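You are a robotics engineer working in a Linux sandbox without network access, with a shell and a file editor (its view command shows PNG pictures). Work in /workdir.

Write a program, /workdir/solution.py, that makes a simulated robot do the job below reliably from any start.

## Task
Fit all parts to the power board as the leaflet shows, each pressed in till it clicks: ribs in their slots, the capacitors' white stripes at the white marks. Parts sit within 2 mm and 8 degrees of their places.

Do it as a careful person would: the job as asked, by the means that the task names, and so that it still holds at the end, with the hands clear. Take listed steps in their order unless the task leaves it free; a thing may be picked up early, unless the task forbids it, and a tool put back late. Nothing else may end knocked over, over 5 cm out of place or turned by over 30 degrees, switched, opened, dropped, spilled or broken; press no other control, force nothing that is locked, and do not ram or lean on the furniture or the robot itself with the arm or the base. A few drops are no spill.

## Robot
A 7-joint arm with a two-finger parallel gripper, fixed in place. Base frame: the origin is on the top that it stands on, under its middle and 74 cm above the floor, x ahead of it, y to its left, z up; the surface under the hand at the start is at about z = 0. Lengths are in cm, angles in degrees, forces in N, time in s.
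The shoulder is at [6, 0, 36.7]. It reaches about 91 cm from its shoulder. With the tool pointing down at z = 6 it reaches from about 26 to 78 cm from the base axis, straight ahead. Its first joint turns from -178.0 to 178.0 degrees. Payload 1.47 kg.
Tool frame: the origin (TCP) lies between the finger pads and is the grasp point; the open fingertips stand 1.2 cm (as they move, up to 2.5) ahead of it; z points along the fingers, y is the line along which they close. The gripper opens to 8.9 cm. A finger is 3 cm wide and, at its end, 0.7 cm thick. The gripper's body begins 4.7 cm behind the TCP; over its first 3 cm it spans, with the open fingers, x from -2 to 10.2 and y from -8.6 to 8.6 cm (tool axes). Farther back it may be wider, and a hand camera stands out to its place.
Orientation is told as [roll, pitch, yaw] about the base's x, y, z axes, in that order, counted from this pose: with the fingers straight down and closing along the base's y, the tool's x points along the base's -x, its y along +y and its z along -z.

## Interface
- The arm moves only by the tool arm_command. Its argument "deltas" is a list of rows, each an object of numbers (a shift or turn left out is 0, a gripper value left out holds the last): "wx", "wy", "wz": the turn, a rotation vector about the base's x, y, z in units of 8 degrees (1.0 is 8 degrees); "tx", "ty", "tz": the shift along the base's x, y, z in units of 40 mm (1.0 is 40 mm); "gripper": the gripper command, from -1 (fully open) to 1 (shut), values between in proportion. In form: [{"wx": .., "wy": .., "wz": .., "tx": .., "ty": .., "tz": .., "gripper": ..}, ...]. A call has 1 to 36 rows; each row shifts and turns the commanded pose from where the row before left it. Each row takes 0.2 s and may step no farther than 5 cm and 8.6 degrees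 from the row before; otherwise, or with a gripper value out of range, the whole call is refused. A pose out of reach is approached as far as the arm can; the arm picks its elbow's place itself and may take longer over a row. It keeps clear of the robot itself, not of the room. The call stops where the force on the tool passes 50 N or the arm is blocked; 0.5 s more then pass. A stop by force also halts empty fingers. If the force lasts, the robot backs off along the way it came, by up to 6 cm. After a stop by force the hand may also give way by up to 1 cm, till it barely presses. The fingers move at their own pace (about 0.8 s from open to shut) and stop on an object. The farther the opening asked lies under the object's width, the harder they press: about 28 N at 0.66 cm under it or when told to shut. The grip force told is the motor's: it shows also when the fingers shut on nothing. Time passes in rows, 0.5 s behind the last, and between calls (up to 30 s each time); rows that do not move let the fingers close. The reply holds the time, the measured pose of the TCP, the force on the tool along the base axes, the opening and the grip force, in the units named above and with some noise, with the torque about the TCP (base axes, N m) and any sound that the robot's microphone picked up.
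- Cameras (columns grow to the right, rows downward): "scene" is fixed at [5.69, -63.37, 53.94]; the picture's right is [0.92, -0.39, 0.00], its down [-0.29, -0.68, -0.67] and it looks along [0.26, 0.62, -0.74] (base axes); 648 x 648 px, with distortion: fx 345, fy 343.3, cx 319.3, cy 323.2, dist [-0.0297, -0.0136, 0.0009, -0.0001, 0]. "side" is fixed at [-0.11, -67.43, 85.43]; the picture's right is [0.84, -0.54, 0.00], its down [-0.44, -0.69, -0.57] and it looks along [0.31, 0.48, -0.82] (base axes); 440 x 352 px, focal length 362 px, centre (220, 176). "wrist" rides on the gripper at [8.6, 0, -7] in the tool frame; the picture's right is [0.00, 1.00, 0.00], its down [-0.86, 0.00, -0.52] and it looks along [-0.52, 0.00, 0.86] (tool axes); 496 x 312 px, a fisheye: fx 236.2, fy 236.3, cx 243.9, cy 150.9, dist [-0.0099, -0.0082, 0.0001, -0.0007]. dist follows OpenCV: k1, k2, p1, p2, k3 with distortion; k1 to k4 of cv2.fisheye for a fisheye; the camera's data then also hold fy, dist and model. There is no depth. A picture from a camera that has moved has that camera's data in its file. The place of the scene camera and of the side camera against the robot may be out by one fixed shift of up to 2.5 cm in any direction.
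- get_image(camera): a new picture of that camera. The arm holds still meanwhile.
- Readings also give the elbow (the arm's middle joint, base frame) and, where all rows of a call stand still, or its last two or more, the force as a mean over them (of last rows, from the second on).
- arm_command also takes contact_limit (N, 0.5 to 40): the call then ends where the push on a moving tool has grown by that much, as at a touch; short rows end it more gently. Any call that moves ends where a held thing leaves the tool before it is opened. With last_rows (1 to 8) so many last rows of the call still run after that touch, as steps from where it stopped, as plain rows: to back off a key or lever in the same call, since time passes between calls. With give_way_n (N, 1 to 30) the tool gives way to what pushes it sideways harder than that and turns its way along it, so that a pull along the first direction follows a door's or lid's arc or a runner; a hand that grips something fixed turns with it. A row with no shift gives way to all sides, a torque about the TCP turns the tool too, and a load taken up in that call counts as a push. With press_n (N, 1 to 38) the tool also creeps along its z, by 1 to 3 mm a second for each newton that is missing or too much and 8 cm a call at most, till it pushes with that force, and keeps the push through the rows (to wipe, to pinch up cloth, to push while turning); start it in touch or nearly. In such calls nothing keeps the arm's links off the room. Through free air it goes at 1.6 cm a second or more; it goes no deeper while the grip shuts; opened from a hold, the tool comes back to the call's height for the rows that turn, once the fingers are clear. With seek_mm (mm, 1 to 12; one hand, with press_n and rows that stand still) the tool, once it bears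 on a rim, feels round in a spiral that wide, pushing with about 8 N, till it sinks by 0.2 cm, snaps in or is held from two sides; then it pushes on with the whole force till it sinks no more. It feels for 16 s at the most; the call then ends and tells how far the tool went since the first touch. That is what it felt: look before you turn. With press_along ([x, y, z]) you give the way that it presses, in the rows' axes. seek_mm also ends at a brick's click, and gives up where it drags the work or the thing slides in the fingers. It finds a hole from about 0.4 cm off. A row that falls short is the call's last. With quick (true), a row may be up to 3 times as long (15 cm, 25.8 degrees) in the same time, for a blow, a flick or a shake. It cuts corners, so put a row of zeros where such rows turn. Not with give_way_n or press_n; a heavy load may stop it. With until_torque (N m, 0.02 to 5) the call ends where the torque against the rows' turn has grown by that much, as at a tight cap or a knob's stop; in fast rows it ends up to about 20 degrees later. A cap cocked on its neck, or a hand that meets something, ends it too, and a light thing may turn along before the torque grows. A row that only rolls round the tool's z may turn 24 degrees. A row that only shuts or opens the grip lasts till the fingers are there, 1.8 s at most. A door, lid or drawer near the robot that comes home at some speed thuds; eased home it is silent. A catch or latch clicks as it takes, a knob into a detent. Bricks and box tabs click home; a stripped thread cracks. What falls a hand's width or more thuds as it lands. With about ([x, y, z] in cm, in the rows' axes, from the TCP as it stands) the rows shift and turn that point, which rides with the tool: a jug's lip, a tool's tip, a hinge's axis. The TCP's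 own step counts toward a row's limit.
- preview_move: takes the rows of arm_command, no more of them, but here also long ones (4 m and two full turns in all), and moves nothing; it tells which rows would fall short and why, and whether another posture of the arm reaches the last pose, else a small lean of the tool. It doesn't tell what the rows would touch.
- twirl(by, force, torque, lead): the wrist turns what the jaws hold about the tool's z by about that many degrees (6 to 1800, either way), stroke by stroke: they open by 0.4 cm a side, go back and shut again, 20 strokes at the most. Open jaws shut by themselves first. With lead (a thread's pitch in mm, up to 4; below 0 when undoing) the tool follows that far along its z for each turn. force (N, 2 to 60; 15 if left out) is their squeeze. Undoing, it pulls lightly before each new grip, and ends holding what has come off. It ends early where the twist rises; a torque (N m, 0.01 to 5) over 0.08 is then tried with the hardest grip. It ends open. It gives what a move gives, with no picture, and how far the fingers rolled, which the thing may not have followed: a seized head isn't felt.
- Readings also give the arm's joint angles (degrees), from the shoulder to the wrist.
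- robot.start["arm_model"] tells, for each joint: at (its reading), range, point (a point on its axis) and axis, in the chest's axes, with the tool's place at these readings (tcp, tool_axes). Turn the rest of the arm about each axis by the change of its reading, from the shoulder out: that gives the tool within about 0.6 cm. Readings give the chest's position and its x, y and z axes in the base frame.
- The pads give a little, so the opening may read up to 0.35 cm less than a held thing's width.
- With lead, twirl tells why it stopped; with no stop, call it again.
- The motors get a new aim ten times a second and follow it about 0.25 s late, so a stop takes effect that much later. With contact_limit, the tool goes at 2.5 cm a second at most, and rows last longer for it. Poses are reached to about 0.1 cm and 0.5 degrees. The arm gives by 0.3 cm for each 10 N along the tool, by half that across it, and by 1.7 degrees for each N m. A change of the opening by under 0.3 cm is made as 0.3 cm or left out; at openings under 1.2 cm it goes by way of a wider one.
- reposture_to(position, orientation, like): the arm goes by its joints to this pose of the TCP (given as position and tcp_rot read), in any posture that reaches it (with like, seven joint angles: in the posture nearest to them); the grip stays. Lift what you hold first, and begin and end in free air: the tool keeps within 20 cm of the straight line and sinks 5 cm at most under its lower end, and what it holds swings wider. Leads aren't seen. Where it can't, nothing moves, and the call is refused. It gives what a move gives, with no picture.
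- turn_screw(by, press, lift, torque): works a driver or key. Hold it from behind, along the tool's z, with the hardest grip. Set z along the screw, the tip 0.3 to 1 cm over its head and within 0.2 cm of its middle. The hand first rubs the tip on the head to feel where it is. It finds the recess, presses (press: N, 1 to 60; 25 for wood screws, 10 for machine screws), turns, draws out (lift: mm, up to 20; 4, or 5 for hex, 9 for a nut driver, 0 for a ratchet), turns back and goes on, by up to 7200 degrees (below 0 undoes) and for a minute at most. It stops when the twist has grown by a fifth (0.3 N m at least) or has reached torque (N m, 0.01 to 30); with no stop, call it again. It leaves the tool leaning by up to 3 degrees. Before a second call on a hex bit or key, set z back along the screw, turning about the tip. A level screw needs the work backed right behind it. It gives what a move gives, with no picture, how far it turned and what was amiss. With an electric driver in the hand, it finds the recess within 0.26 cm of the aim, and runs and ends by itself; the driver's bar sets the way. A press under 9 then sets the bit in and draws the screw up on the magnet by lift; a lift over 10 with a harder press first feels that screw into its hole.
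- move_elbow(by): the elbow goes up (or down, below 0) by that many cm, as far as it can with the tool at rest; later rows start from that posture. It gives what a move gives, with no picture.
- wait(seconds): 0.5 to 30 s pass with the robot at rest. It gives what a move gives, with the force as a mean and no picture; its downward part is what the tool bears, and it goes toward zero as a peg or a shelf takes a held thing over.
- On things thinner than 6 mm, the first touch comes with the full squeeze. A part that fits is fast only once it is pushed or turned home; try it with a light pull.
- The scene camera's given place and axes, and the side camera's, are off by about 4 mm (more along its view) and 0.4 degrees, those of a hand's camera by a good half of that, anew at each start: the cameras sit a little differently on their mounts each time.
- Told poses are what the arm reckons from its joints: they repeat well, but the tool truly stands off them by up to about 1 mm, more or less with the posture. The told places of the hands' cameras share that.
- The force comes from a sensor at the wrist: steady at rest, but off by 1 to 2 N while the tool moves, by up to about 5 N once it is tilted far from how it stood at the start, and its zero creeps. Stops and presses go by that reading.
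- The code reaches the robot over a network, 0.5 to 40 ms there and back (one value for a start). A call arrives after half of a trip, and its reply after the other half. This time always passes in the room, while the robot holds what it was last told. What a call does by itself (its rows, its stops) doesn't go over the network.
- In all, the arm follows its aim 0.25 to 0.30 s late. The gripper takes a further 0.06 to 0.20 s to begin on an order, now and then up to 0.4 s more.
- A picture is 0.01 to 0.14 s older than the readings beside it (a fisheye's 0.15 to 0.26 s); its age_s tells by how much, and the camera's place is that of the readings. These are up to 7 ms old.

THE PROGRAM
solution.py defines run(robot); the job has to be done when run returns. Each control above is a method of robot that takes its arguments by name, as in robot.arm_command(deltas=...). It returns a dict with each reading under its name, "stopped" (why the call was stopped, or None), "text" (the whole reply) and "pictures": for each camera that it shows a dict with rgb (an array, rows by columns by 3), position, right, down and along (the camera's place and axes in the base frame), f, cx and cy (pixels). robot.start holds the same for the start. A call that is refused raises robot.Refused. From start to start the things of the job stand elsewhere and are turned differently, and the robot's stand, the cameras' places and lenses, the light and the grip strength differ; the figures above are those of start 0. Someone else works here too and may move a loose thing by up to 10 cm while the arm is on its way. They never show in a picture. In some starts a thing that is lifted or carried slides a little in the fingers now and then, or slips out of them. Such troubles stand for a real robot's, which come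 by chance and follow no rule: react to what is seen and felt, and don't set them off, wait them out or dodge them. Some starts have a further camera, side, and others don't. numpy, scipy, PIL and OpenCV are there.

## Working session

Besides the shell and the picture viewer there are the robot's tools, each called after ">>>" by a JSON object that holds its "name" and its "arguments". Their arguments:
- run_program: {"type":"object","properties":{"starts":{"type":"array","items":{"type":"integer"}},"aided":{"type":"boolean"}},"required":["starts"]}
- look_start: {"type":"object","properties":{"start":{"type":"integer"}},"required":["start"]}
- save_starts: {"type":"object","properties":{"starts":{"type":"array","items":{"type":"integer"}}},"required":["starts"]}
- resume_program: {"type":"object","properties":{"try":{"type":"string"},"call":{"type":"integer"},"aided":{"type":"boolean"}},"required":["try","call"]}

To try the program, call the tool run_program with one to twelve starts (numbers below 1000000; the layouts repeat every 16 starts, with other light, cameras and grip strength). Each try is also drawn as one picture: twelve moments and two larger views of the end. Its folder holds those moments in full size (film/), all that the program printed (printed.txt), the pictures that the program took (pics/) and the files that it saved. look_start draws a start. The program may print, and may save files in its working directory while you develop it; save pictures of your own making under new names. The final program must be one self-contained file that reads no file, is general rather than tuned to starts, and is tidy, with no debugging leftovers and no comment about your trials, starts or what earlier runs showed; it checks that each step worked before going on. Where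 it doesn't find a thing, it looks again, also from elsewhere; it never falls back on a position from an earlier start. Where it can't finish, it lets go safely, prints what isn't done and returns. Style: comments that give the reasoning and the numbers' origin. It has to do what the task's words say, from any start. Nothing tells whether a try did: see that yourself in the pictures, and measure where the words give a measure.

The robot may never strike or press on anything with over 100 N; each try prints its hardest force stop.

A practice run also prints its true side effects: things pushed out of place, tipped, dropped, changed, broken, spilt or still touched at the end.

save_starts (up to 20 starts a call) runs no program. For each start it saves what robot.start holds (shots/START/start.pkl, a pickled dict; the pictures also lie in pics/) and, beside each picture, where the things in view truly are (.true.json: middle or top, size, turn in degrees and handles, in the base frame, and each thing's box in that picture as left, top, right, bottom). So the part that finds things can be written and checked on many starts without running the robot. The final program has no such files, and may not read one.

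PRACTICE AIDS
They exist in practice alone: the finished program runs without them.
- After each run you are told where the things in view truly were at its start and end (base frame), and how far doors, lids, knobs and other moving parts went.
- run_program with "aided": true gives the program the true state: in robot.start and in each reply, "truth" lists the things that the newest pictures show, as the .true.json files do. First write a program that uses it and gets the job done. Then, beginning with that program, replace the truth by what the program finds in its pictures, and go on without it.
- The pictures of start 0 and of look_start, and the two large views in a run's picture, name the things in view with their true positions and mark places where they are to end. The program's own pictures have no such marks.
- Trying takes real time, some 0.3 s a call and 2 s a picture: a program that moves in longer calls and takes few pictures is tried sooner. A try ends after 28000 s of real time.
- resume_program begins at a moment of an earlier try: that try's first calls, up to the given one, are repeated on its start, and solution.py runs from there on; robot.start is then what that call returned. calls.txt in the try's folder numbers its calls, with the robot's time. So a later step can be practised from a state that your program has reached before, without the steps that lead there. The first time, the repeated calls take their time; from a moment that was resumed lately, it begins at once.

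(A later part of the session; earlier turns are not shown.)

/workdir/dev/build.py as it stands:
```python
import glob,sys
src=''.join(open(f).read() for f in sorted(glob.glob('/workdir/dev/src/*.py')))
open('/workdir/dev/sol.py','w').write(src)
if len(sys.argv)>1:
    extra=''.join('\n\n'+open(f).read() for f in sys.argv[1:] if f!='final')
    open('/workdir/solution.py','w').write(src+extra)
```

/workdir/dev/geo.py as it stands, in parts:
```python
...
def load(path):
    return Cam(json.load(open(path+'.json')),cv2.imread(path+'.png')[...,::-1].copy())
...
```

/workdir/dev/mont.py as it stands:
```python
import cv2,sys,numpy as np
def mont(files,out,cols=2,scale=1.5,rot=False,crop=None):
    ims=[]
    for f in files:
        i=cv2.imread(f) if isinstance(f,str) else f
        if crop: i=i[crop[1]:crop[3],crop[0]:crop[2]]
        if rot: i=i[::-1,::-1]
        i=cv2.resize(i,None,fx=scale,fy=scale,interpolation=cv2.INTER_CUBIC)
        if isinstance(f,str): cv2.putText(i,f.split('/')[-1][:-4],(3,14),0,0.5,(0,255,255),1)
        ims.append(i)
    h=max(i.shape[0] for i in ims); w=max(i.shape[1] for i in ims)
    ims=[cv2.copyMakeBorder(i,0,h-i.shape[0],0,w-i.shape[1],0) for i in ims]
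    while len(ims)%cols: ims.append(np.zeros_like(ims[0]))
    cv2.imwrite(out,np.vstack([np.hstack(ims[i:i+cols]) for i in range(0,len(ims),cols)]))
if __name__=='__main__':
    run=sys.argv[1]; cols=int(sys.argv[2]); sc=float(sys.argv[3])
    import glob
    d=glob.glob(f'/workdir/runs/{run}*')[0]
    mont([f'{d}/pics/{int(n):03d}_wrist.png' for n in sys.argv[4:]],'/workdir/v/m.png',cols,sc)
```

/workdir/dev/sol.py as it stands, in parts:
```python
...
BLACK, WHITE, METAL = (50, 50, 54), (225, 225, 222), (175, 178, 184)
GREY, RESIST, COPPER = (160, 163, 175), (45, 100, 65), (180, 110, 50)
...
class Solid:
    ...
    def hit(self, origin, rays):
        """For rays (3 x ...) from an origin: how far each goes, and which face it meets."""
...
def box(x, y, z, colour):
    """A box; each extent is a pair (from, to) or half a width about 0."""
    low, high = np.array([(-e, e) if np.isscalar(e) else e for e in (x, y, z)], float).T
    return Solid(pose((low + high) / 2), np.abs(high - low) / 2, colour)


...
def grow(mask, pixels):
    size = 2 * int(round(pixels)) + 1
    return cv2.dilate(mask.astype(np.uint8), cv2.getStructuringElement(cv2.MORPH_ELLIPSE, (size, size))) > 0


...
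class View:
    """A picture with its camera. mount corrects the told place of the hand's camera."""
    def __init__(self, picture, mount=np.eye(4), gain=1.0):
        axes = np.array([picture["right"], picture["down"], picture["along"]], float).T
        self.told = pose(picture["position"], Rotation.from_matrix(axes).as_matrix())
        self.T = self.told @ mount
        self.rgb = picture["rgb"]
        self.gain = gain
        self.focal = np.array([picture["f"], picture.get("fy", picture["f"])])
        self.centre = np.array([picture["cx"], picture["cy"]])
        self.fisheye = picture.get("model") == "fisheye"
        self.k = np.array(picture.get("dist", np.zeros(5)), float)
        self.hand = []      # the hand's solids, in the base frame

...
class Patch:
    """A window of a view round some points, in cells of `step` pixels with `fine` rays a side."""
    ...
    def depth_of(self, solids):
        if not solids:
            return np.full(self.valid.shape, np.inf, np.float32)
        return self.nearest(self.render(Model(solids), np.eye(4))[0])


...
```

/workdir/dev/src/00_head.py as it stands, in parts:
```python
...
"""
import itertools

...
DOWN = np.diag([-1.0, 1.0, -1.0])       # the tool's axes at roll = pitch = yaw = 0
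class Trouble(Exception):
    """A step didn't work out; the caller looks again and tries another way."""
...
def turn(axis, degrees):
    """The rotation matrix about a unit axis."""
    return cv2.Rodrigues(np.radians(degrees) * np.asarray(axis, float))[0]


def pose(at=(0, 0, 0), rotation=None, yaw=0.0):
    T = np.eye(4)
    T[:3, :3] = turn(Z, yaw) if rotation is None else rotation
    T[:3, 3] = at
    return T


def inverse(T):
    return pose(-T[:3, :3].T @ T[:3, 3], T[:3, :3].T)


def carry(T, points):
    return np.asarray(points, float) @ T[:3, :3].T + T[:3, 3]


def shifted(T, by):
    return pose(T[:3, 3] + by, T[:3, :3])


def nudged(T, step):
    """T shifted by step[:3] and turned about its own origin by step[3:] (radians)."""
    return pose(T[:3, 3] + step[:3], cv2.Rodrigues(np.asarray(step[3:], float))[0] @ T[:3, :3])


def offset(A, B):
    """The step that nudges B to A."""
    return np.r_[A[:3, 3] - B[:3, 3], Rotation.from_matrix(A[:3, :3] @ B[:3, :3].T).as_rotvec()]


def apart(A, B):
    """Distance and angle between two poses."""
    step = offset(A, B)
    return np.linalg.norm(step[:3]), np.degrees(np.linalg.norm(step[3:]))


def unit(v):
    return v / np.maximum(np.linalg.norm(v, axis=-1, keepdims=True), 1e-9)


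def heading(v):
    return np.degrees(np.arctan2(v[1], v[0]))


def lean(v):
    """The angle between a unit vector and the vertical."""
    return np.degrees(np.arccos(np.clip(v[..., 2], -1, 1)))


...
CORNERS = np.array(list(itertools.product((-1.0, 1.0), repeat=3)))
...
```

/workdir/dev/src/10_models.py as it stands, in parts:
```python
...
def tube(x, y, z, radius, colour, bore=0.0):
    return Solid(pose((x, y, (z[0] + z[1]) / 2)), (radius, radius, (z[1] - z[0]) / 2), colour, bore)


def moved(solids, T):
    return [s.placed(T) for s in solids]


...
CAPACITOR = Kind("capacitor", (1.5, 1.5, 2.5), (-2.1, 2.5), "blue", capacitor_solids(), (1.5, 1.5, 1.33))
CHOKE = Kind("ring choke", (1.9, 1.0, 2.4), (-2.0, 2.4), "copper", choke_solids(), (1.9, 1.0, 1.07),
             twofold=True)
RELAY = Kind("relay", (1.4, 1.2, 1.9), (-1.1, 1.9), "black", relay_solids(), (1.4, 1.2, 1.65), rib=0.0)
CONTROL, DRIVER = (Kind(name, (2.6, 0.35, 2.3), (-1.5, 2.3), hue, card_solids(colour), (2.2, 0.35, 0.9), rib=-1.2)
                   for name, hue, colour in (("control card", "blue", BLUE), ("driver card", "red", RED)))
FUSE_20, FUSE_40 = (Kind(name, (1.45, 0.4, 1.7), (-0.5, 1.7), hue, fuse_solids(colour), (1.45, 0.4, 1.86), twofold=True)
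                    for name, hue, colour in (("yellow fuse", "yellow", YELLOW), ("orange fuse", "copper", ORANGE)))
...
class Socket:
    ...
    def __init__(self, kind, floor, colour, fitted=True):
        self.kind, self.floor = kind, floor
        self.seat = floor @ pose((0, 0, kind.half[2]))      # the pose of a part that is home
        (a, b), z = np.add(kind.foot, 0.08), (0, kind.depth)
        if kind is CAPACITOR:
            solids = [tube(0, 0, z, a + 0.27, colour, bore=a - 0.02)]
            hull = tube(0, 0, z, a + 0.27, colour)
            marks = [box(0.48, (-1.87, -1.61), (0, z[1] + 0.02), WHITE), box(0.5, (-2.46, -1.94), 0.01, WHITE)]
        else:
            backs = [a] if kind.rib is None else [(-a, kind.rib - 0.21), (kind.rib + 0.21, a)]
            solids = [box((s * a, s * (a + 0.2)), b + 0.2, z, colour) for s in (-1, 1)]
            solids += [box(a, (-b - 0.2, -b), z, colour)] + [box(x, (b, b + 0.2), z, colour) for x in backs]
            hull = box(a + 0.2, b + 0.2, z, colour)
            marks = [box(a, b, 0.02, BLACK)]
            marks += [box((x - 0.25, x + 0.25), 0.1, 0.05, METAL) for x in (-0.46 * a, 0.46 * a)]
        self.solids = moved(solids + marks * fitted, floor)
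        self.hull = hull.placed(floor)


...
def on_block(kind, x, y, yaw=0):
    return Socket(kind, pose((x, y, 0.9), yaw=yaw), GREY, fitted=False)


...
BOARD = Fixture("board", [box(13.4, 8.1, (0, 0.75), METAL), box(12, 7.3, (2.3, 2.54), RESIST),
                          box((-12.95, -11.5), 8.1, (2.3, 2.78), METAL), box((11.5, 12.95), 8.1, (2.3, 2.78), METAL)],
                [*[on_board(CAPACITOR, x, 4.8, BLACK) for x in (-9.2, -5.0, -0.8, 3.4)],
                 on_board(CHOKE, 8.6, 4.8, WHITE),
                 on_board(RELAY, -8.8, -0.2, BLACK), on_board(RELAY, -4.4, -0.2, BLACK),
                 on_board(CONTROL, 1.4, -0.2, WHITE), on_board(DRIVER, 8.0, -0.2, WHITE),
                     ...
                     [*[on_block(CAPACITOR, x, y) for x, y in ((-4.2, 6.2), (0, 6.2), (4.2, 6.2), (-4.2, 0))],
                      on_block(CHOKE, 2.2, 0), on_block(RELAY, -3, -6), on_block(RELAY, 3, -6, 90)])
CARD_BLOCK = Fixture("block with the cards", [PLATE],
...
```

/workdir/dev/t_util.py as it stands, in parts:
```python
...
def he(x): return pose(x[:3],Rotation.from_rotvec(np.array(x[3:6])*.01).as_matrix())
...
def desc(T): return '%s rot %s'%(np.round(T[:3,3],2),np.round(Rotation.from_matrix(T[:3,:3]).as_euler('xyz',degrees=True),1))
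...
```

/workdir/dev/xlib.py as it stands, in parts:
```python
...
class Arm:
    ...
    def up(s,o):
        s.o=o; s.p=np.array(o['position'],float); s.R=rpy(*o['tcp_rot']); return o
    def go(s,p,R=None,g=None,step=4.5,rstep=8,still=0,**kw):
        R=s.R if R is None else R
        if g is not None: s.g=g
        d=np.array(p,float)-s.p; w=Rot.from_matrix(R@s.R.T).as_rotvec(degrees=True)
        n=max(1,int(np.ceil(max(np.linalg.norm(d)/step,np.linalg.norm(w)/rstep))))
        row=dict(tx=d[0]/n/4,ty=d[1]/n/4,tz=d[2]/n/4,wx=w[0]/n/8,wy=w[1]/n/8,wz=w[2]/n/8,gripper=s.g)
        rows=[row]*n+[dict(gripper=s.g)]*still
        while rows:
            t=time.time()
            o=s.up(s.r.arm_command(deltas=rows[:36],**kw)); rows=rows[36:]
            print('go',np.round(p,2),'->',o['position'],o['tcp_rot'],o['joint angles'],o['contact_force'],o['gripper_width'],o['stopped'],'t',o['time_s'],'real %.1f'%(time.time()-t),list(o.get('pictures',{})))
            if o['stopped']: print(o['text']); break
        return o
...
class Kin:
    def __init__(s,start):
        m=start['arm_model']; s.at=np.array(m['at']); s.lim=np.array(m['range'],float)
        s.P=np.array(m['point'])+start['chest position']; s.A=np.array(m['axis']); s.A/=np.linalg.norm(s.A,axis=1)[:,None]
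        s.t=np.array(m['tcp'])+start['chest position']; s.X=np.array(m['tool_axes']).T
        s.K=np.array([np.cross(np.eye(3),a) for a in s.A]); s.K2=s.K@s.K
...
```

View /workdir/v/m.png

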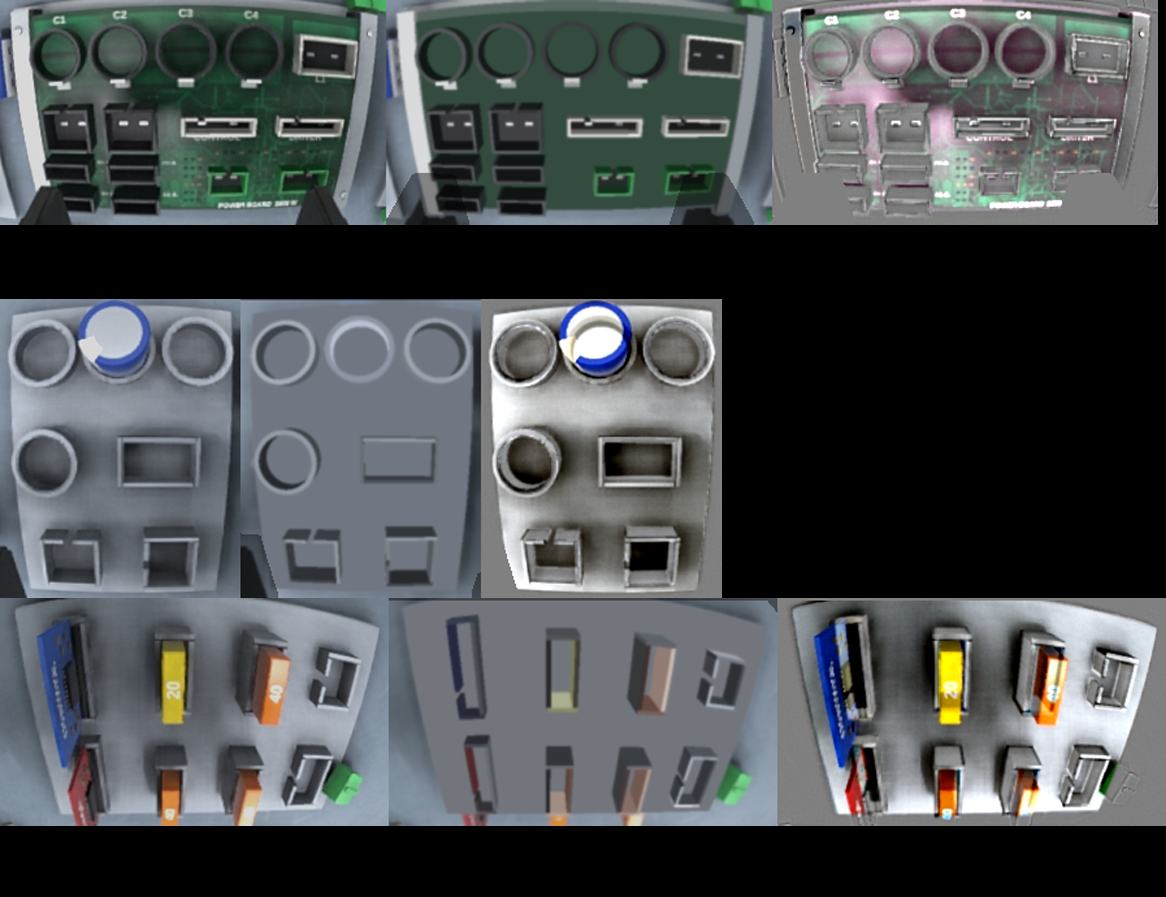

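```bash
cd /workdir/dev && python3 - <<'E'
import pickle
T=pickle.load(open('truth.pkl','rb'))
for s,v in T.items():
    for t in v:
        if 'kitting' in t['name'] or 'winding' in t['name']: print(s,t['name'],t['centre'],t['size'],t['yaw'])
E
cat > src/30_arm.py <<'E'


# ------------------------------------------------------------------------------ arm

WIDEST = 8.88
CAMERA = pose((8.6, 0, -7), np.array([[0, 1, 0], [-0.8568, 0, -0.5156], [-0.5156, 0, 0.8568]]).T)


def tip_reach(opening):
    """How far the fingertips stand ahead of the TCP: they swing on links (from pictures)."""
    return np.interp(opening, (0, 1.3, 2.2, 3.1, 4.4, 6.7, WIDEST), (2.43, 2.53, 2.53, 2.48, 2.37, 1.96, 1.23))


def finger_solids(inner, outer):
    """The space that the fingers sweep between two openings, in the tool frame."""
    tip = max(tip_reach(inner), tip_reach(outer))
    return [box(1.5, (s * inner / 2, s * (outer / 2 + thick)), (tip - back, tip - front), BLACK)
            for s in (-1, 1) for thick, front, back in ((0.68, 0, 1.7), (1.3, 1.7, 4.2))]


def bulk_solids(opening):
    """Links, body, camera and wrist, as the scene camera shows them."""
    return [box(1.6, opening / 2 + 2.6, (-3.2, -1.7), BLACK), box(2, max(5, opening / 2 + 4.2), (-8, -3.2), BLACK),
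            box(3.7, 5.2, (-18, -8), WHITE), box(3.7, 3.7, (-26, -18), WHITE),
            box((-5.4, -2.5), 1.7, (-12.5, -8), BLACK), box((3.7, 8), 1, (-13, -8.5), BLACK),
            box(1.6, 1.6, (-2.6, 0.3), BLACK).placed(CAMERA)]


def skin(solids, spacing):
    """Points all over the outside of the solids' boxes."""
    points = []
    for s in solids:
        grid = np.array(list(itertools.product(*[np.linspace(-1, 1, int(2 * h / spacing) + 2) for h in s.half])))
        grid = grid[np.abs(grid).max(1) > 0.999]
        if s.bore is not None:
            grid[:, :2] /= np.maximum(np.hypot(grid[:, :1], grid[:, 1:2]), 1)
        points.append(carry(s.T, grid * s.half))
    return np.vstack(points)


def carry_all(poses, points):
    """Points (n x 3) under each of many poses (m x 4 x 4)."""
    return points @ np.swapaxes(poses[:, :3, :3], 1, 2) + poses[:, None, :3, 3]


@functools.lru_cache(maxsize=None)
def hand_points(inner, outer):
    return skin(finger_solids(inner, outer), 0.6), skin(bulk_solids(outer), 2.0)


class Room:
    """A map of the height of everything. What is clear of it can also go straight up."""

    CELL, SPAN = 0.15, 105

    def __init__(self, solids):
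        size = int(2 * self.SPAN / self.CELL)
        self.maps = {0: np.zeros((size, size), np.float32)}
        for solid in solids:
            i, j = self.cells(carry(solid.T, CORNERS * solid.half))
            window = np.s_[i.min():i.max() + 1, j.min():j.max() + 1]
            x, y = (np.mgrid[window] + 0.5) * self.CELL - self.SPAN
            drop, _ = solid.hit((x, y, 200.0), np.float32(-Z).reshape(3, 1, 1))
            np.maximum(self.maps[0][window], 200 - drop, out=self.maps[0][window])

    def cells(self, points):
        return [np.clip(((points[..., k] + self.SPAN) / self.CELL).astype(int), 0, len(self.maps[0]) - 1)
                for k in (0, 1)]

    def height(self, points, within=0.0):
        """The greatest height within that distance of each point."""
        n = int(round(within / self.CELL))
        if n not in self.maps:
            self.maps[n] = cv2.dilate(self.maps[0], np.ones((2 * n + 1, 2 * n + 1), np.uint8))
        return self.maps[n][tuple(self.cells(points))]

    def clear(self, poses, points, beside, below):
        placed = carry_all(poses, points)
        return np.all(placed[..., 2] >= self.height(placed, beside) + below, 1)

    def takes_hand(self, tools, inner, outer, margin):
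        """Which tool poses keep the fingers a margin off everything, and the rest further."""
        fingers, bulk = hand_points(round(inner, 1), round(outer, 1))
        ok = self.clear(tools, fingers, margin, max(0.17, 0.7 * margin))
        ok[ok] = self.clear(tools[ok], bulk, 0.45 + margin, 0.35 + margin)
        return ok

    def takes_arm(self, joints):
        """joints: the places of the seven joints, for many postures. A link's radius is 5.5."""
        share = np.linspace(0, 1, 6)[:, None, None, None]
        ends = joints[:, [3, 4, 6]]
        along = ends[:, :2] * share + ends[:, 1:] * (1 - share)
        return np.all(along[..., 2] >= self.height(along, 5.5) + 6.5, (0, 2))


def turns(axis, degrees):
    return Rotation.from_rotvec(np.radians(degrees)[..., None] * axis).as_matrix()


class Chain:
    """The arm's kinematics. Stretched upright, its joints turn about z, y, z, y, z, y, z."""

    def __init__(self, start):
        model, chest = start["arm_model"], pose(start["chest position"], np.array(start["chest axes"]).T)
        self.zero = np.array(model["at"])
        self.points = carry(chest, model["point"])
        self.axes = unit(np.array(model["axis"]) @ chest[:3, :3].T)
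        self.tool = chest @ pose(model["tcp"], Rotation.from_matrix(np.array(model["tool_axes"]).T).as_matrix())
        tools, joints = self.forward(np.zeros((1, 7)))
        self.upright, (self.shoulder, elbow, wrist) = tools[0], joints[0, [1, 3, 4]]
        self.upper, self.fore, self.hand = elbow - self.shoulder, wrist - elbow, tools[0, :3, 3] - wrist
        # Ten degrees inside the ranges; further where the arm would be straight or fold on itself.
        self.low, self.high = np.array(model["range"]).T + [[10], [-10]]
        self.low[3], self.high[3], self.low[4], self.high[4] = 32, 153, -140, 140

    def forward(self, postures):
        """The tool's pose and the joints' places for each posture."""
        T, joints = np.tile(np.eye(4), (len(postures), 1, 1)), []
        for point, axis, angle in zip(self.points, self.axes, (postures - self.zero).T):
            joints.append(carry_all(T, point[None])[:, 0])
            T[:, :3, :3] = T[:, :3, :3] @ turns(axis, angle)
            T[:, :3, 3] = joints[-1] - T[:, :3, :3] @ point
        return T @ self.tool, np.stack(joints, 1)

    def postures(self, tool, step=4.0):
        """All postures that reach a pose, for the last joint taken in steps.

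        That joint fixes the wrist's place, whose distance fixes the elbow's bend; the
        forearm must then be square to the sixth axis, which leaves two solutions.
        """
        q7 = np.tile(np.arange(self.low[6], self.high[6], step), 2)
        R6 = tool[:3, :3] @ self.upright[:3, :3].T @ turns(Z, -q7)
        span = tool[:3, 3] - R6 @ self.hand - self.shoulder
        a, b = np.linalg.norm(self.upper), np.linalg.norm(self.fore)
        bend = (np.sum(span ** 2, 1) - a * a - b * b) / (2 * a * b)
        q4 = np.degrees(np.arccos(np.clip(bend, -1, 1))) + heading(self.upper[::-2]) - heading(self.fore[::-2])
        local = turns(Y, -q4) @ self.upper + self.fore
        span6 = np.einsum("nji,nj->ni", R6, span)
        ratio = local[:, 2] / np.hypot(span6[:, 0], span6[:, 2])
        branch = np.repeat([1, -1], len(q7) // 2)
        q6 = np.degrees(branch * np.arccos(np.clip(ratio, -1, 1)) - np.arctan2(span6[:, 0], span6[:, 2]))
        R5 = R6 @ turns(Y, -q6)
        span5 = np.einsum("nji,nj->ni", R5, span)
        q5 = heading(local.T) - heading(span5.T)
        R3 = R5 @ turns(Z, -q5) @ turns(Y, -q4)
        q1, q3 = np.degrees(np.arctan2(R3[:, 1, 2], R3[:, 0, 2])), np.degrees(np.arctan2(R3[:, 2, 1], -R3[:, 2, 0]))
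        q2, mirrored = lean(R3[:, :, 2]), np.abs(q3) > 90
        q = np.stack([q1 + 180 * mirrored, np.where(mirrored, -q2, q2), q3 + 180 * mirrored, q4, q5, q6, q7], 1)
        q = (q + 180) % 360 - 180
        return q[(np.abs(bend) < 1) & (np.abs(ratio) < 1) & np.all((q >= self.low) & (q <= self.high), 1)]

    def best(self, tool, room, near=None, step=4.0):
        """The easiest posture for a pose and its cost, or (None, inf)."""
        q = self.postures(tool, step)
        if len(q):
            q = q[room.takes_arm(self.forward(q)[1])]
        if not len(q):
            return None, np.inf
        cost = np.sum((q[:, [2, 4]] / [90, 90]) ** 2, 1)
        cost += np.sum(((q[:, [3, 5, 6]] - [95, 45, 0]) / [60, 100, 165]) ** 4, 1)
        if near is not None:
            cost += np.abs(q - near).max(1) / 100
        return q[cost.argmin()], cost.min()


def line(A, B, pace=4.5, swing=8.0):
    """Poses from after A to B, a row apart."""
    distance, angle = apart(B, A)
    n = max(1, int(np.ceil(max(distance / pace, angle / swing))))
    return np.array([nudged(A, offset(B, A) * k / n) for k in range(1, n + 1)])


class Arm:
    """Moves the hand. load: points of what it holds, in the tool frame."""

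    def __init__(self, robot):
        self.robot, self.chain = robot, Chain(robot.start)
        self.opening, self.load = WIDEST, None
        self.note(robot.start)

    def note(self, reply):
        self.reply = reply
        self.tool = pose(reply["position"], Rotation.from_euler("xyz", reply["tcp_rot"], degrees=True).as_matrix() @ DOWN)
        self.joints, self.width = np.array(reply["joint angles"]), reply["gripper_width"]
        self.force = np.array(reply.get("mean force", reply["contact_force"]))
        return reply["stopped"]

    def follow(self, poses, rest=0, **options):
        """Go through poses a row each, then rest for some rows; tells why it was stopped."""
        grip = float(np.clip(1 - 2 * self.opening / WIDEST, -1, 1))
        steps = [offset(B, A) / np.repeat([4, np.radians(8)], 3) for A, B in zip([self.tool, *poses], poses)]
        rows = [dict(zip(("tx", "ty", "tz", "wx", "wy", "wz"), map(float, step)), gripper=grip) for step in steps]
        rows += [{"gripper": grip}] * rest
        for first in range(0, len(rows), 36):
            if self.note(self.robot.arm_command(deltas=rows[first:first + 36], **options)):
                break
        return self.reply["stopped"]

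    def glide(self, target, pace=4.5, **options):
        return self.follow(line(self.tool, target, pace), **options)

    def set_opening(self, opening):
        self.opening = min(opening, WIDEST)
        self.follow([], rest=1)

    def free(self, tools, room, margin):
        widths = (self.width, self.width) if self.load is not None else sorted((self.width, self.opening))
        ok = room.takes_hand(tools, *widths, margin)
        return ok.all() and (self.load is None or room.clear(tools, self.load, margin, margin).all())

    def raised(self, tool, height):
        """The pose, lifted till the lowest point of hand and load is at that height."""
        points = np.vstack([*hand_points(2.0, 2.0)] + ([] if self.load is None else [self.load]))
        return shifted(tool, Z * max(0, height - carry(tool, points)[:, 2].min()))

    def travel(self, target, room):
        """Go to a pose: up, across as low as is safe (what slips out falls less far), down."""
        goal, _ = self.chain.best(target, room, self.joints, step=1.0)
        if goal is None:
            raise Trouble("out of reach")
        for height in (4, 7, 10, 14, 20, 30):
            start, end = self.raised(self.tool, height), self.raised(target, height)
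            first, last = (self.nearest(T, q) for T, q in ((start, self.joints), (end, goal)))
            if first is None or last is None:
                continue
            if np.abs(last - first).max() < 35:
                if self.free(line(start, end, 1.0, 2.0), room, 1.2):
                    path = [self.tool, start, end, target]
                    self.must(self.follow([T for A, B in zip(path, path[1:]) if apart(A, B)[0] > 0.01 or B is end
                                           for T in line(A, B)], rest=1))
                    return
                continue
            route = self.route(first, last, room, detours=height >= 10)
            if route:
                if start[2, 3] > self.tool[2, 3] + 0.1 or abs(self.width - self.opening) > 0.3 and self.load is None:
                    self.must(self.glide(start))
                for posture in route:
                    self.swing(posture)
                self.must(self.glide(target, rest=1))
                return
        raise Trouble("no free way")

    @staticmethod
    def must(stopped):
        if stopped:
            raise Trouble(stopped)

    def nearest(self, tool, posture):
        """The posture that rows would lead to from a given one, if there is one close to it."""
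        if apart(tool, self.tool)[0] < 0.01 and posture is self.joints:
            return posture
        q = self.chain.postures(tool, step=1.0)
        change = np.sum((q - posture) ** 2, 1)
        return q[change.argmin()] if len(q) and change.min() < 70 ** 2 else None

    def sweep(self, first, last):
        return self.chain.forward(np.linspace(first, last, int(np.abs(last - first).max() / 2) + 2))

    def route(self, first, last, room, detours):
        """Postures to pass on a free way; a detour raises the shoulder and draws the elbow in."""
        ways = [[last]]
        if detours:
            bends = [np.array([0, -up, 0, fold, 0, 0, 0]) for up, fold in ((12, 0), (20, 15), (35, 10), (40, 35))]
            ways += [[(first + last) / 2 + bend, last] for bend in bends]
            ways += [[first + bend, last + bend, last] for bend in bends]
        for way in ways:
            way = [np.clip(q, self.chain.low, self.chain.high) for q in way]
            sweeps = (self.sweep(a, b) for a, b in zip([first, *way], way))
            if all(self.free(tools, room, 1.5) and room.takes_arm(joints).all() for tools, joints in sweeps):
                return way
        return None

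    def swing(self, posture, depth=0):
        """Go by the joints; in halves where the robot would find the tool's way too curved."""
        tools, _ = self.sweep(self.joints, posture)
        places = tools[:, :3, 3]
        astray = np.linalg.norm(places - np.linspace(places[0], places[-1], len(places)), axis=1).max()
        if depth >= 3 or astray < 15 and places[:, 2].min() > min(places[0, 2], places[-1, 2]) - 3:
            angles = Rotation.from_matrix(tools[-1, :3, :3] @ DOWN).as_euler("xyz", degrees=True)
            try:
                return self.must(self.note(self.robot.reposture_to(
                    position=places[-1].tolist(), orientation=angles.tolist(), like=posture.tolist())))
            except self.robot.Refused as refusal:
                if depth >= 3:
                    raise Trouble(str(refusal)) from refusal
        self.swing((self.joints + posture) / 2, depth + 1)
        return self.swing(posture, depth + 1)
E
sed -i 's/^import itertools/import functools\nimport itertools/' src/00_head.py
python3 build.py && cat > t4.py <<'E'
from t_util import *
d=pickle.load(open('/workdir/shots/0/start.pkl','rb')); c=Chain(d)
print(c.upper,c.fore,c.hand,c.upright)
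room=Room([box((-15,13),(-14,20),(0,10),GREY)])
rng=np.random.default_rng(0); t=time.time(); err=[]
for i in range(200):
    T=pose((rng.uniform(20,70),rng.uniform(-40,40),5),turn(Z,rng.uniform(0,360))@turn(Y,rng.uniform(-50,50))@DOWN)
    q,cost=c.best(T,room)
    if q is not None: err.append(apart(c.forward(q[None])[0][0],T))
    if i<8: print(desc(T),None if q is None else np.round(q),round(cost,2))
print(len(err),np.max(err,0),time.time()-t)
L=pickle.load(open('/workdir/runs/003_start15/log2.pkl','rb')); M=he(np.load('he15.npy'))
ims=[]
for l in L:
    if l[0]=='fing':
        v=View(l[1],M); w=l[2]['gripper_width']; tool=v.told@inverse(CAMERA)
        p=Patch(v,carry(v.T,np.array([[-9,-9,1],[9,9,1],[-9,0,1],[9,0,1.]])),0); m=np.isfinite(p.depth_of(moved(finger_solids(w,w)+bulk_solids(w)[:2],tool)))
        im=(255*(p.image/255)**.5).astype(np.uint8); im[grow(m,1)&~m]=(255,0,0); ims.append(im[130:,90:400,::-1].copy())
mont(ims[::2]+ims[-3::2],'/workdir/v/m.png',3,1.2)
print([len(x) for x in hand_points(2.,3.)])
E
python3 t4.py
```

```text
1 kitting block [38.8, -2.1, 1.3] [13.2, 18.4, 2.6] -136.0
3 kitting block [25.5, 16.9, 1.4] [13.2, 18.4, 2.8] -90.0
5 kitting block [58.6, 30.0, 1.3] [13.2, 18.4, 2.6] -133.0
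6 copper winding [-6.5, -31.3, 0.7] [4.2, 4.2, 1.4] -180.0
9 kitting block [32.8, 54.8, 1.3] [13.2, 18.4, 2.6] -90.0
10 kitting block [26.8, -4.3, 1.4] [13.2, 18.4, 2.8] -128.0
[ 5.254  0.003 29.306] [-7.748 -0.005 34.248] [-7.609  0.006 24.68 ] [[ -1.      0.     -0.     -4.102]
 [ -0.     -1.      0.      0.004]
 [ -0.      0.      1.    124.924]
 [  0.      0.      0.      1.   ]]
[ 51.85 -18.42   5.  ] rot [-180.    48.3 -165.2] [-93.  69.  53. 140.   0. -23.  95.] 1.0
[60.66 33.02  5.  ] rot [180.  -22.9  38.4] [ 25.  49.   5. 106.  -1.   3.  -9.] 0.04
[47.18 34.81  5.  ] rot [180.   49.7 113.7] [ 73.  63. -24.  81. -20.  69. -45.] 0.13
[ 62.87 -37.31   5.  ] rot [180.   32.4  82.7] [-11.  62. -22.  79. -22.  35. -85.] 0.19
[63.16  3.32  5.  ] rot [180.    7.7 -72.1] [-3. 46.  4. 99.  7. 38. 67.] 0.04
[ 21.42 -30.06   5.  ] rot [180.  -14.7  61.4] [-112.   28.   38.  146.  -17.   23. -121.] 1.04
[50.77 -9.31  5.  ] rot [180.  -48.1 179. ] [  7.  67. -24.  70.  13.  95. 163.] 1.14
[54.28 12.04  5.  ] rot [180.   11.1  67.8] [ 25.  38.  -8. 114.  -6.  36. -45.] 0.03
180 [0.016 0.018] 0.13865017890930176
[448, 516]
```

View /workdir/v/m.png

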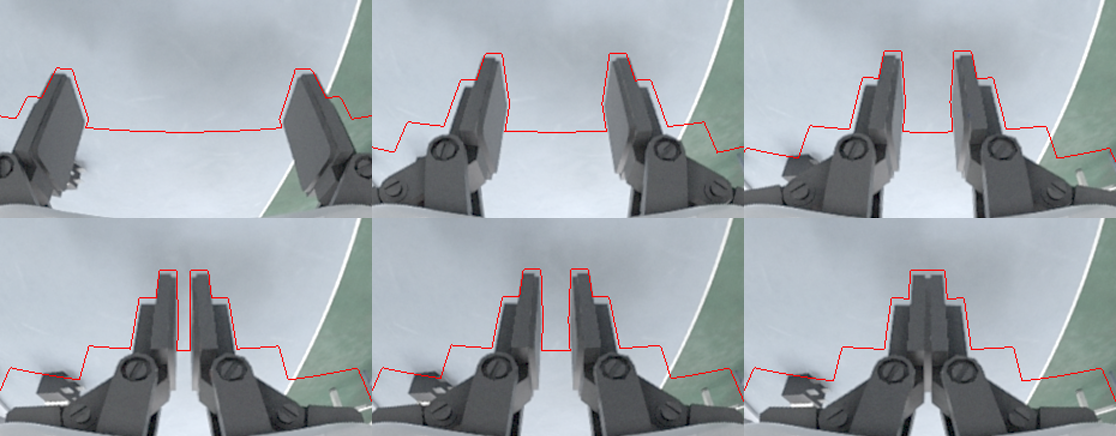

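```bash
cd /workdir/dev && python3 - <<'E'
s=open('src/30_arm.py').read()
old=s[s.index('def bulk_solids'):s.index('def skin')]
new='''def bulk_solids(opening):
    """The four links and the body's front; then body, wrist and camera (from the scene camera)."""
    links = [box(1.6, (s * opening / 2, s * (opening / 2 + out)), z, BLACK)
             for s in (-1, 1) for out, z in ((2.6, (-3.4, -1.5)), (4.2, (-7.5, -3.4)))]
    return [*links, box(2, 5, (-8, -4.7), WHITE), box(3.7, 5.2, (-18, -8), WHITE), box(3.7, 3.7, (-26, -18), WHITE),
            box((-5.4, -2.5), 1.7, (-12.5, -8), BLACK), box((3.7, 8), 1, (-13, -8.5), BLACK),
            box(1.6, 1.6, (-2.6, 0.3), BLACK).placed(CAMERA)]


'''
s=s.replace(old,new); open('src/30_arm.py','w').write(s)
s=open('src/10_models.py').read()
s=s.replace("self.solids = moved(solids + marks * fitted, floor)","self.solids = moved(solids + (marks if fitted else [shade]), floor)")
s=s.replace("            hull = tube(0, 0, z, a + 0.27, colour)\n","            hull, shade = tube(0, 0, z, a + 0.27, colour), tube(0, 0, (0, 0.02), a, colour)\n")
s=s.replace("            hull = box(a + 0.2, b + 0.2, z, colour)\n","            hull, shade = box(a + 0.2, b + 0.2, z, colour), box(a, b, 0.02, colour)\n")
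s=s.replace("on_block(RELAY, -3, -6), on_block(RELAY, 3, -6, 90)","on_block(RELAY, -2.95, -5.95), on_block(RELAY, 2.95, -5.95, 90)").replace("on_block(CHOKE, 2.2, 0)","on_block(CHOKE, 2.15, 0)")
open('src/10_models.py','w').write(s)
E
cat > x1.py <<'E'
import pickle
def run(robot):
    a=Arm(robot); log=[]
    B=pose((36.01,-34.03,0),yaw=180)
    TR={}
    for t in robot.start['truth']: TR.setdefault(t['name'],[]).append(t)
    def near(name,p): return min(TR[name],key=lambda t:np.hypot(t['centre'][0]-p[0],t['centre'][1]-p[1]))
    room=Room([box((-15,13),(-14,20),(0,10),GREY),box((15,58),(-67,-52),(0,26),GREY)]+moved(BOARD.hull,B))
    def pic(tag):
        o=robot.get_image(camera='wrist'); log.append((tag,o['pictures']['wrist'],dict(a.reply),o['truth'])); return o['truth']
    def view(tag,target,dist,yaw,pitch,up=0):
        R=turn(Z,yaw)@turn(Y,pitch)@DOWN; d=turn(Z,yaw)@turn(Y,pitch+up)@DOWN@CAMERA[:3,2]
        try: a.travel(pose(np.array(target,float)-dist*d-R@CAMERA[:3,3],R),room)
        except Trouble as e: print('noview',e); return
        return pic(tag)
    def err(T): return np.round(offset(a.tool,T)*[1,1,1,57,57,57],2)
    def take(name,P,G,w):
        a.opening=w+1.2; T=P@G; a.travel(shifted(T,5*Z),room); pic(name+' hover'); a.glide(T,pace=2,rest=1); e=err(T); a.glide(T,rest=1); print(name,'arrive',e,err(T),a.reply['time_s'])
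        pic(name+' pre'); a.set_opening(0); print(' width',a.width,a.reply['grip_force'],a.reply['time_s']); pic(name+' shut')
        a.load=carry(inverse(G),CORNERS*1.5); a.glide(shifted(T,5*Z),rest=1)
    def insert(name,sock,G,w,offs):
        k=sock.kind; T=B@sock.seat@G; up=k.depth+.3
        a.travel(shifted(T,(up+2)*Z),room); a.glide(shifted(T,up*Z),rest=2); pic(name+' over')
        for o in offs:
            o=B[:3,:3]@np.r_[o,0]
            a.glide(shifted(T,up*Z+o),rest=1); a.glide(shifted(T,up*Z+o),rest=2); f0=a.force
            s=a.glide(shifted(T,o-.2*Z),pace=.15,contact_limit=3); a.follow([],rest=2)
            print(' off',np.round(o,2),'stop',err(T),np.round(a.force-f0,1),bool(s),'click' in a.reply['text'])
            if o.any(): a.glide(shifted(a.tool,Z*(T[2,3]+up-a.tool[2,3])))
        for i in range(12):
            a.glide(shifted(a.tool,-.15*Z),rest=2); c='click' in a.reply['text']
            print('  push',err(T)[:3],np.round(a.force-f0,1),a.width,a.reply['text'][-200:] if c else '',a.reply['stopped'] or '')
            if c or a.force[2]-f0[2]>40 or a.reply['stopped']: break
        pic(name+' home'); a.set_opening(w+.7); a.load=None; a.glide(shifted(T,4*Z),rest=1); tr=pic(name+' left')
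        c=(B@sock.seat)[:3,3]; print(' TRUE',np.round(c,2),[(t['centre'],t['yaw'],t['tilt']) for t in tr if t['name']==k.name and np.hypot(*(np.array(t['centre'])-c)[:2])<3])
    def top(k,over,axis,flip=0): return pose((0,0,k.half[2]-over+2.5),turn(Z,90*(axis=='x')+180*flip)@DOWN)
    def true(t,tilt=0,rib=0): return pose(t['centre'],turn(Z,t['yaw'])@turn(X,tilt))@pose((0,-rib,0))
    def stand(k,t,spot,th=50,yaw=90,tilt=90,rib=.1,deep=1.2):
        P=true(t,tilt,rib); c,s=np.cos(np.radians(th)),np.sin(np.radians(th))
        for y in (0,120,240): view(k.name+' lying',P[:3,3],12.5,t['yaw']+y,-25,15)
        z=-np.array([0,c,s]); x=np.array([0,s,-c]); G=pose((0,2.5*c+1.5*s+.25-P[2,3],k.half[2]-deep+1.5*s),np.array([x,np.cross(z,x),z]).T)
        take(k.name+' L',P,G,2*k.half[0]); P=pose((*spot,k.half[2]),yaw=yaw); T=P@G
        a.travel(shifted(T,2*Z),room); pic(k.name+' held'); a.glide(shifted(T,-.8*Z),pace=.15,contact_limit=2.5); print(' touch',err(T))
        a.set_opening(2*k.half[0]+1.2); a.load=None; a.glide(shifted(T,5*Z)); a.opening=WIDEST
        for y in (0,90,180,270): tr=view(k.name+' up',P[:3,3],13,yaw+y,-25,15) or TR[k.name]
        t=min([t for t in tr if t['name']==k.name],key=lambda t:np.hypot(*(np.array(t['centre'][:2])-spot))); print(' stood',t['centre'],t['yaw'],t['tilt'])
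        return true(t,0,rib)
    S=BOARD.sockets
    def job(f):
        try: f()
        except Trouble as e: print('TROUBLE',e); a.set_opening(6); a.load=None
    def cap():
        G=top(CAPACITOR,1.7,'y'); take('cap',true(near('capacitor',(59.8,-39))),G,3); insert('cap',S[1],G,3,[(.15,0),(0,.3),(0,0)])
    def choke():
        P=stand(CHOKE,near('ring choke',(30,-20)),(42,5),tilt=93,rib=0,deep=3.6,th=40,yaw=-90); G=top(CHOKE,2.2,'y'); take('choke',P,G,2); insert('choke',S[4],G,2,[(.15,0),(0,.25),(0,0)])
    def relay():
        P=stand(RELAY,near('relay',(47,-10)),(50,2)); G=top(RELAY,1.7,'x'); take('relay',P,G,2.8); insert('relay',S[5],G,2.8,[(.15,0),(0,.25),(0,0)])
    def card():
        G=top(DRIVER,1.4,'y'); take('card',true(near('driver card',(12,-39)),0,.1),G,.3); insert('card',S[8],G,.6,[(.15,0),(0,.25),(0,0)])
    def fuse():
        G=top(FUSE_20,1.2,'y'); take('fuse',true(near('yellow fuse',(6,-34))),G,.8); insert('fuse',S[9],G,.8,[(.15,0),(0,.25),(0,0)])
    for f in(cap,choke,relay,card,fuse): job(f)
    pickle.dump(log,open('log.pkl','wb'))
E
python3 build.py x1.py
```

```text
(no output)
```

>>> {"name": "run_program", "arguments": {"starts": [15], "aided": true}}

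```text
start 15: the program ran to its end; ended at 183 s after 164 calls; force stops 0; side effects: none; picture: runs/005_start15/film.png
truly, at the start (base frame, cm): capacitor middle [65.8, -52.0, 1.5], turned 67.0 degrees; capacitor middle [59.8, -39.0, 3.4], turned 125.0 degrees; capacitor middle [51.2, -38.6, 1.5], turned 0.0 degrees; capacitor middle [70.5, -28.7, 1.5], turned 169.0 degrees; ring choke middle [30.7, -20.0, 0.9], turned 38.0 degrees; relay middle [47.1, -10.9, 1.3], turned 22.0 degrees; relay middle [47.8, -21.4, 1.3], turned -127.0 degrees; control card middle [5.7, -38.8, 3.2], turned 171.0 degrees; driver card middle [12.0, -39.8, 3.2], turned 171.0 degrees; orange fuse middle [12.7, -35.4, 2.6], turned 171.0 degrees; orange fuse middle [7.0, -30.5, 2.6], turned 171.0 degrees; yellow fuse middle [6.4, -34.4, 2.6], turned 171.0 degrees; orange fuse middle [13.3, -31.4, 2.6], turned 171.0 degrees; short terminal block middle [15.0, -23.9, 1.5], turned 147.0 degrees; long terminal block middle [23.0, -44.1, 1.1], turned -179.0 degrees; power board leaflet middle [37.0, -56.8, 13.3], turned -180.0 degrees
truly, at the end (base frame, cm): capacitor middle [65.8, -52.0, 1.5], turned 67.0 degrees; capacitor middle [41.0, -38.6, 5.4], turned 178.0 degrees; capacitor middle [51.2, -38.6, 1.5], turned 0.0 degrees; capacitor middle [70.5, -28.7, 1.5], turned 169.0 degrees; ring choke middle [30.7, -20.0, 0.9], turned 38.0 degrees; relay middle [49.0, -13.6, 1.9], turned 35.0 degrees; relay middle [47.8, -21.4, 1.3], turned -127.0 degrees; control card middle [5.7, -38.8, 3.2], turned 171.0 degrees; driver card middle [28.0, -34.0, 5.4], turned -180.0 degrees; orange fuse middle [12.7, -35.4, 2.6], turned 171.0 degrees; orange fuse middle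 [7.0, -30.5, 2.6], turned 171.0 degrees; yellow fuse middle [40.4, -30.9, 4.5], turned -180.0 degrees; orange fuse middle [13.3, -31.4, 2.6], turned 171.0 degrees; short terminal block middle [15.1, -23.9, 1.5], turned 147.0 degrees; long terminal block middle [23.0, -44.1, 1.1], turned -179.0 degrees; kitting block middle [59.8, -32.8, 1.3], turned 180.0 degrees
 
  push [ 0.17 -0.08  0.34] [-4.2  5.  17.6] 3.0  
  push [ 0.19 -0.08  0.31] [-4.5  5.9 19.7] 3.0  
  push [ 0.24 -0.08  0.27] [-4.8  7.  22.7] 3.0  
 TRUE [ 41.01 -38.83   5.04] [([41.2, -38.9, 5.3], -180.0, 5)]
TROUBLE no free way
relay L arrive [ 0.02  0.04 -0.03  0.28  0.11  0.2 ] [-0.    0.03 -0.02 -0.26  0.1  -0.27] 80.7
 width 2.79 28.3 81.9
TROUBLE no free way
card arrive [0.03 0.04 0.   0.   0.   0.  ] [-0.06 -0.07  0.01  0.    0.    0.  ] 92.2
 width 0.21 23.3 93.4
 off [-0.15  0.    0.  ] stop [-0.17  0.04  0.76 -0.4  -0.1  -0.2 ] [ 0.4 -0.4  0.3] True False
 off [-0.   -0.25  0.  ] stop [-0.09 -0.14  0.56  0.    0.3  -0.2 ] [-1.8  1.8 -0.6] True False
 off [0. 0. 0.] stop [ 0.05  0.06  0.71 -0.3   0.   -0.1 ] [-0.   0.   0.2] True False
  push [0.02 0.   0.65] [-1.   0.3  2.3] 0.21  
  push [ 0.01 -0.01  0.65] [-1.7  1.4  5.6] 0.21  
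  push [ 0.01 -0.02  0.65] [-2.4  2.4  8.2] 0.21  
  push [ 0.02 -0.06  0.63] [-3.6  3.9 13.1] 0.21  
  push [ 0.01 -0.05  0.63] [-4.   3.8 15. ] 0.21  
  push [ 0.   -0.07  0.62] [-5.2  5.2 19.9] 0.21  
  push [ 0.   -0.1   0.62] [-5.8  6.  22.5] 0.21  
  push [-0.03 -0.15  0.62] [-7.2  7.4 27.4] 0.23  
  push [-0.04 -0.15  0.6 ] [-9.2  7.7 30.1] 0.23  
  push [-0.05 -0.18  0.55] [-10.2   8.5  33.8] 0.23  
  push [-0.05 -0.21  0.53] [-10.6   8.8  36.8] 0.27  
  push [-0.05 -0.22  0.46] [-10.7   9.2  38.2] 0.27  
 TRUE [ 28.01 -33.83   4.84] [([28.0, -34.0, 5.4], -180.0, 1)]
fuse arrive [ 0.03 -0.03 -0.03 -0.1   0.02  0.  ] [ 0.03 -0.02 -0.02  0.41  0.04 -0.  ] 138.5
 width 0.8 27.7 139.8
 off [-0.15  0.    0.  ] stop [-0.09 -0.04  1.19 -0.4  -0.2  -0.3 ] [ 2.5 -0.5 -0.3] True False
 off [-0.   -0.25  0.  ] stop [-0.08 -0.15  0.47 -0.   -0.3  -0.2 ] [-0.8  1.5  1.1] True False
 off [0. 0. 0.] stop [-0.07 -0.05  1.23  0.    0.1   0.  ] [-0.3 -1.7  0.2] True False
  push [-0.07 -0.05  1.17] [-0.9 -2.3  3. ] 0.8  
  push [-0.06 -0.05  1.16] [-1.4 -2.   4.3] 0.8  
  push [-0.03 -0.07  1.04] [-2.2 -1.1  7. ] 0.8  
  push [-0.03 -0.04  0.83] [-2.1 -1.2  6.6] 0.8  
  push [-0.03 -0.06  0.74] [-1.6 -1.8  5.2] 0.8  
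  push [-0.06 -0.05  0.52] [-1.4 -2.   5.3] 0.8  
  push [-0.06 -0.05  0.48] [-2.1 -1.4  7.4] 0.8  
  push [-0.04 -0.06  0.41] [-2.9 -0.8  9.7] 0.8  
  push [-0.04 -0.07  0.37] [-3.6 -0.1 12.1] 0.8  
  push [-0.05 -0.06  0.32] [-4.8  1.  15.5] 0.8  
  push [-0.04 -0.06  0.3 ] [-5.1  1.3 16.6] 0.8  
  push [-0.04 -0.07  0.24] [-6.3  2.4 20.2] 0.8  
 TRUE [ 40.41 -30.83   4.24] [([40.4, -30.9, 4.5], -180.0, 0)]
```

```bash
cd /workdir && head -22 runs/005_start15/printed.txt | cut -c1-200; sed -n '8,16p' runs/005_start15/calls.txt | cut -c1-300; python3 - <<'E'
import pickle,sys
sys.path.insert(0,'dev'); from mont import mont
L=pickle.load(open('runs/005_start15/log.pkl','rb')); print([(i,l[0]) for i,l in enumerate(L)])
print(L[4][2]['text'])
mont([l[1]['rgb'][90:270,150:340,::-1].copy() for l in L if l[0].split()[-1] in('over','home','left')],'v/m.png',3,2,rot=True)
E
```

```text
cap arrive [ 0.07 -0.1   0.01 -0.11 -0.2   0.4 ] [-0.05  0.   -0.01  0.41  0.28 -0.2 ] 8.4
 width 3.0 28.0 9.7
 off [-0.15  0.    0.  ] stop [-0.15 -0.06  0.89  0.    0.3   0.  ] [ 0.6 -0.5  0.3] True False
 off [-0.  -0.3  0. ] stop [ 0.03 -0.34  0.95 -0.4  -0.2  -0.  ] [-0.  -0.3  0.8] True False
 off [0. 0. 0.] stop [ 0.05  0.    0.91 -0.3  -0.2  -0.  ] [ 0.4 -0.4  0.3] True False
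  push [ 0.05 -0.01  0.91] [-0.5  0.6  3. ] 3.0  
  push [ 0.09 -0.06  0.85] [-0.8  1.   5.4] 3.0  
  push [ 0.08 -0.05  0.84] [-0.2  0.5  5.9] 3.0  
  push [-0.03 -0.08  0.72] [-3.6  2.   9.4] 3.0  
  push [-0.03 -0.05  0.5 ] [-3.   1.2  6.8] 3.0  
  push [-0.02 -0.07  0.48] [-3.9  3.1  9.4] 3.0  
  push [ 0.02 -0.08  0.43] [-4.4  3.1 12.1] 3.0  
  push [ 0.05 -0.08  0.4 ] [-4.1  3.6 13.9] 3.0  
  push [ 0.14 -0.08  0.36] [-4.   4.4 15.8] 3.0  
  push [ 0.17 -0.08  0.34] [-4.2  5.  17.6] 3.0  
  push [ 0.19 -0.08  0.31] [-4.5  5.9 19.7] 3.0  
  push [ 0.24 -0.08  0.27] [-4.8  7.  22.7] 3.0  
 TRUE [ 41.01 -38.83   5.04] [([41.2, -38.9, 5.3], -180.0, 5)]
TROUBLE no free way
relay L arrive [ 0.02  0.04 -0.03  0.28  0.11  0.2 ] [-0.    0.03 -0.02 -0.26  0.1  -0.27] 80.7
 width 2.79 28.3 81.9
TROUBLE no free way
8 8.5 s get_image
9 9.7 s arm_command
10 9.7 s get_image
11 10.9 s arm_command
12 13.0 s reposture_to
13 13.9 s arm_command
14 15.1 s arm_command
15 15.2 s get_image
16 16.2 s arm_command
[(0, 'cap hover'), (1, 'cap pre'), (2, 'cap shut'), (3, 'cap over'), (4, 'cap home'), (5, 'cap left'), (6, 'ring choke lying'), (7, 'ring choke lying'), (8, 'ring choke lying'), (9, 'relay lying'), (10, 'relay lying'), (11, 'relay lying'), (12, 'relay L hover'), (13, 'relay L pre'), (14, 'relay L shut'), (15, 'card hover'), (16, 'card pre'), (17, 'card shut'), (18, 'card over'), (19, 'card home'), (20, 'card left'), (21, 'fuse hover'), (22, 'fuse pre'), (23, 'fuse shut'), (24, 'fuse over'), (25, 'fuse home'), (26, 'fuse left')]
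time_s: 46.8
position: [41.25, -38.91, 8.61]
tcp_rot: [0.3, 0.2, -179.8]
contact_force: [-4.7, 6.7, 22.3]
mean force: [-4.77, 6.74, 22.28]
ft_torque: [0.28, 0.15, 0.02]
gripper_width: 3.0
grip_force: 28.3
joint angles: [-60.0, 33.7, 12.2, 115.5, -12.8, 31.8, -39.1]
elbow: [17.19, -17.2, 58.21]
joints allow a turn about the tool's z of: [260.0, -170.0]
chest position: [-0.04, 0.01, 36.7]
chest axes: [[1.0, 0.0, 0.0003], [0.0, 1.0, -0.0003], [-0.0003, 0.0003, 1.0]]
```

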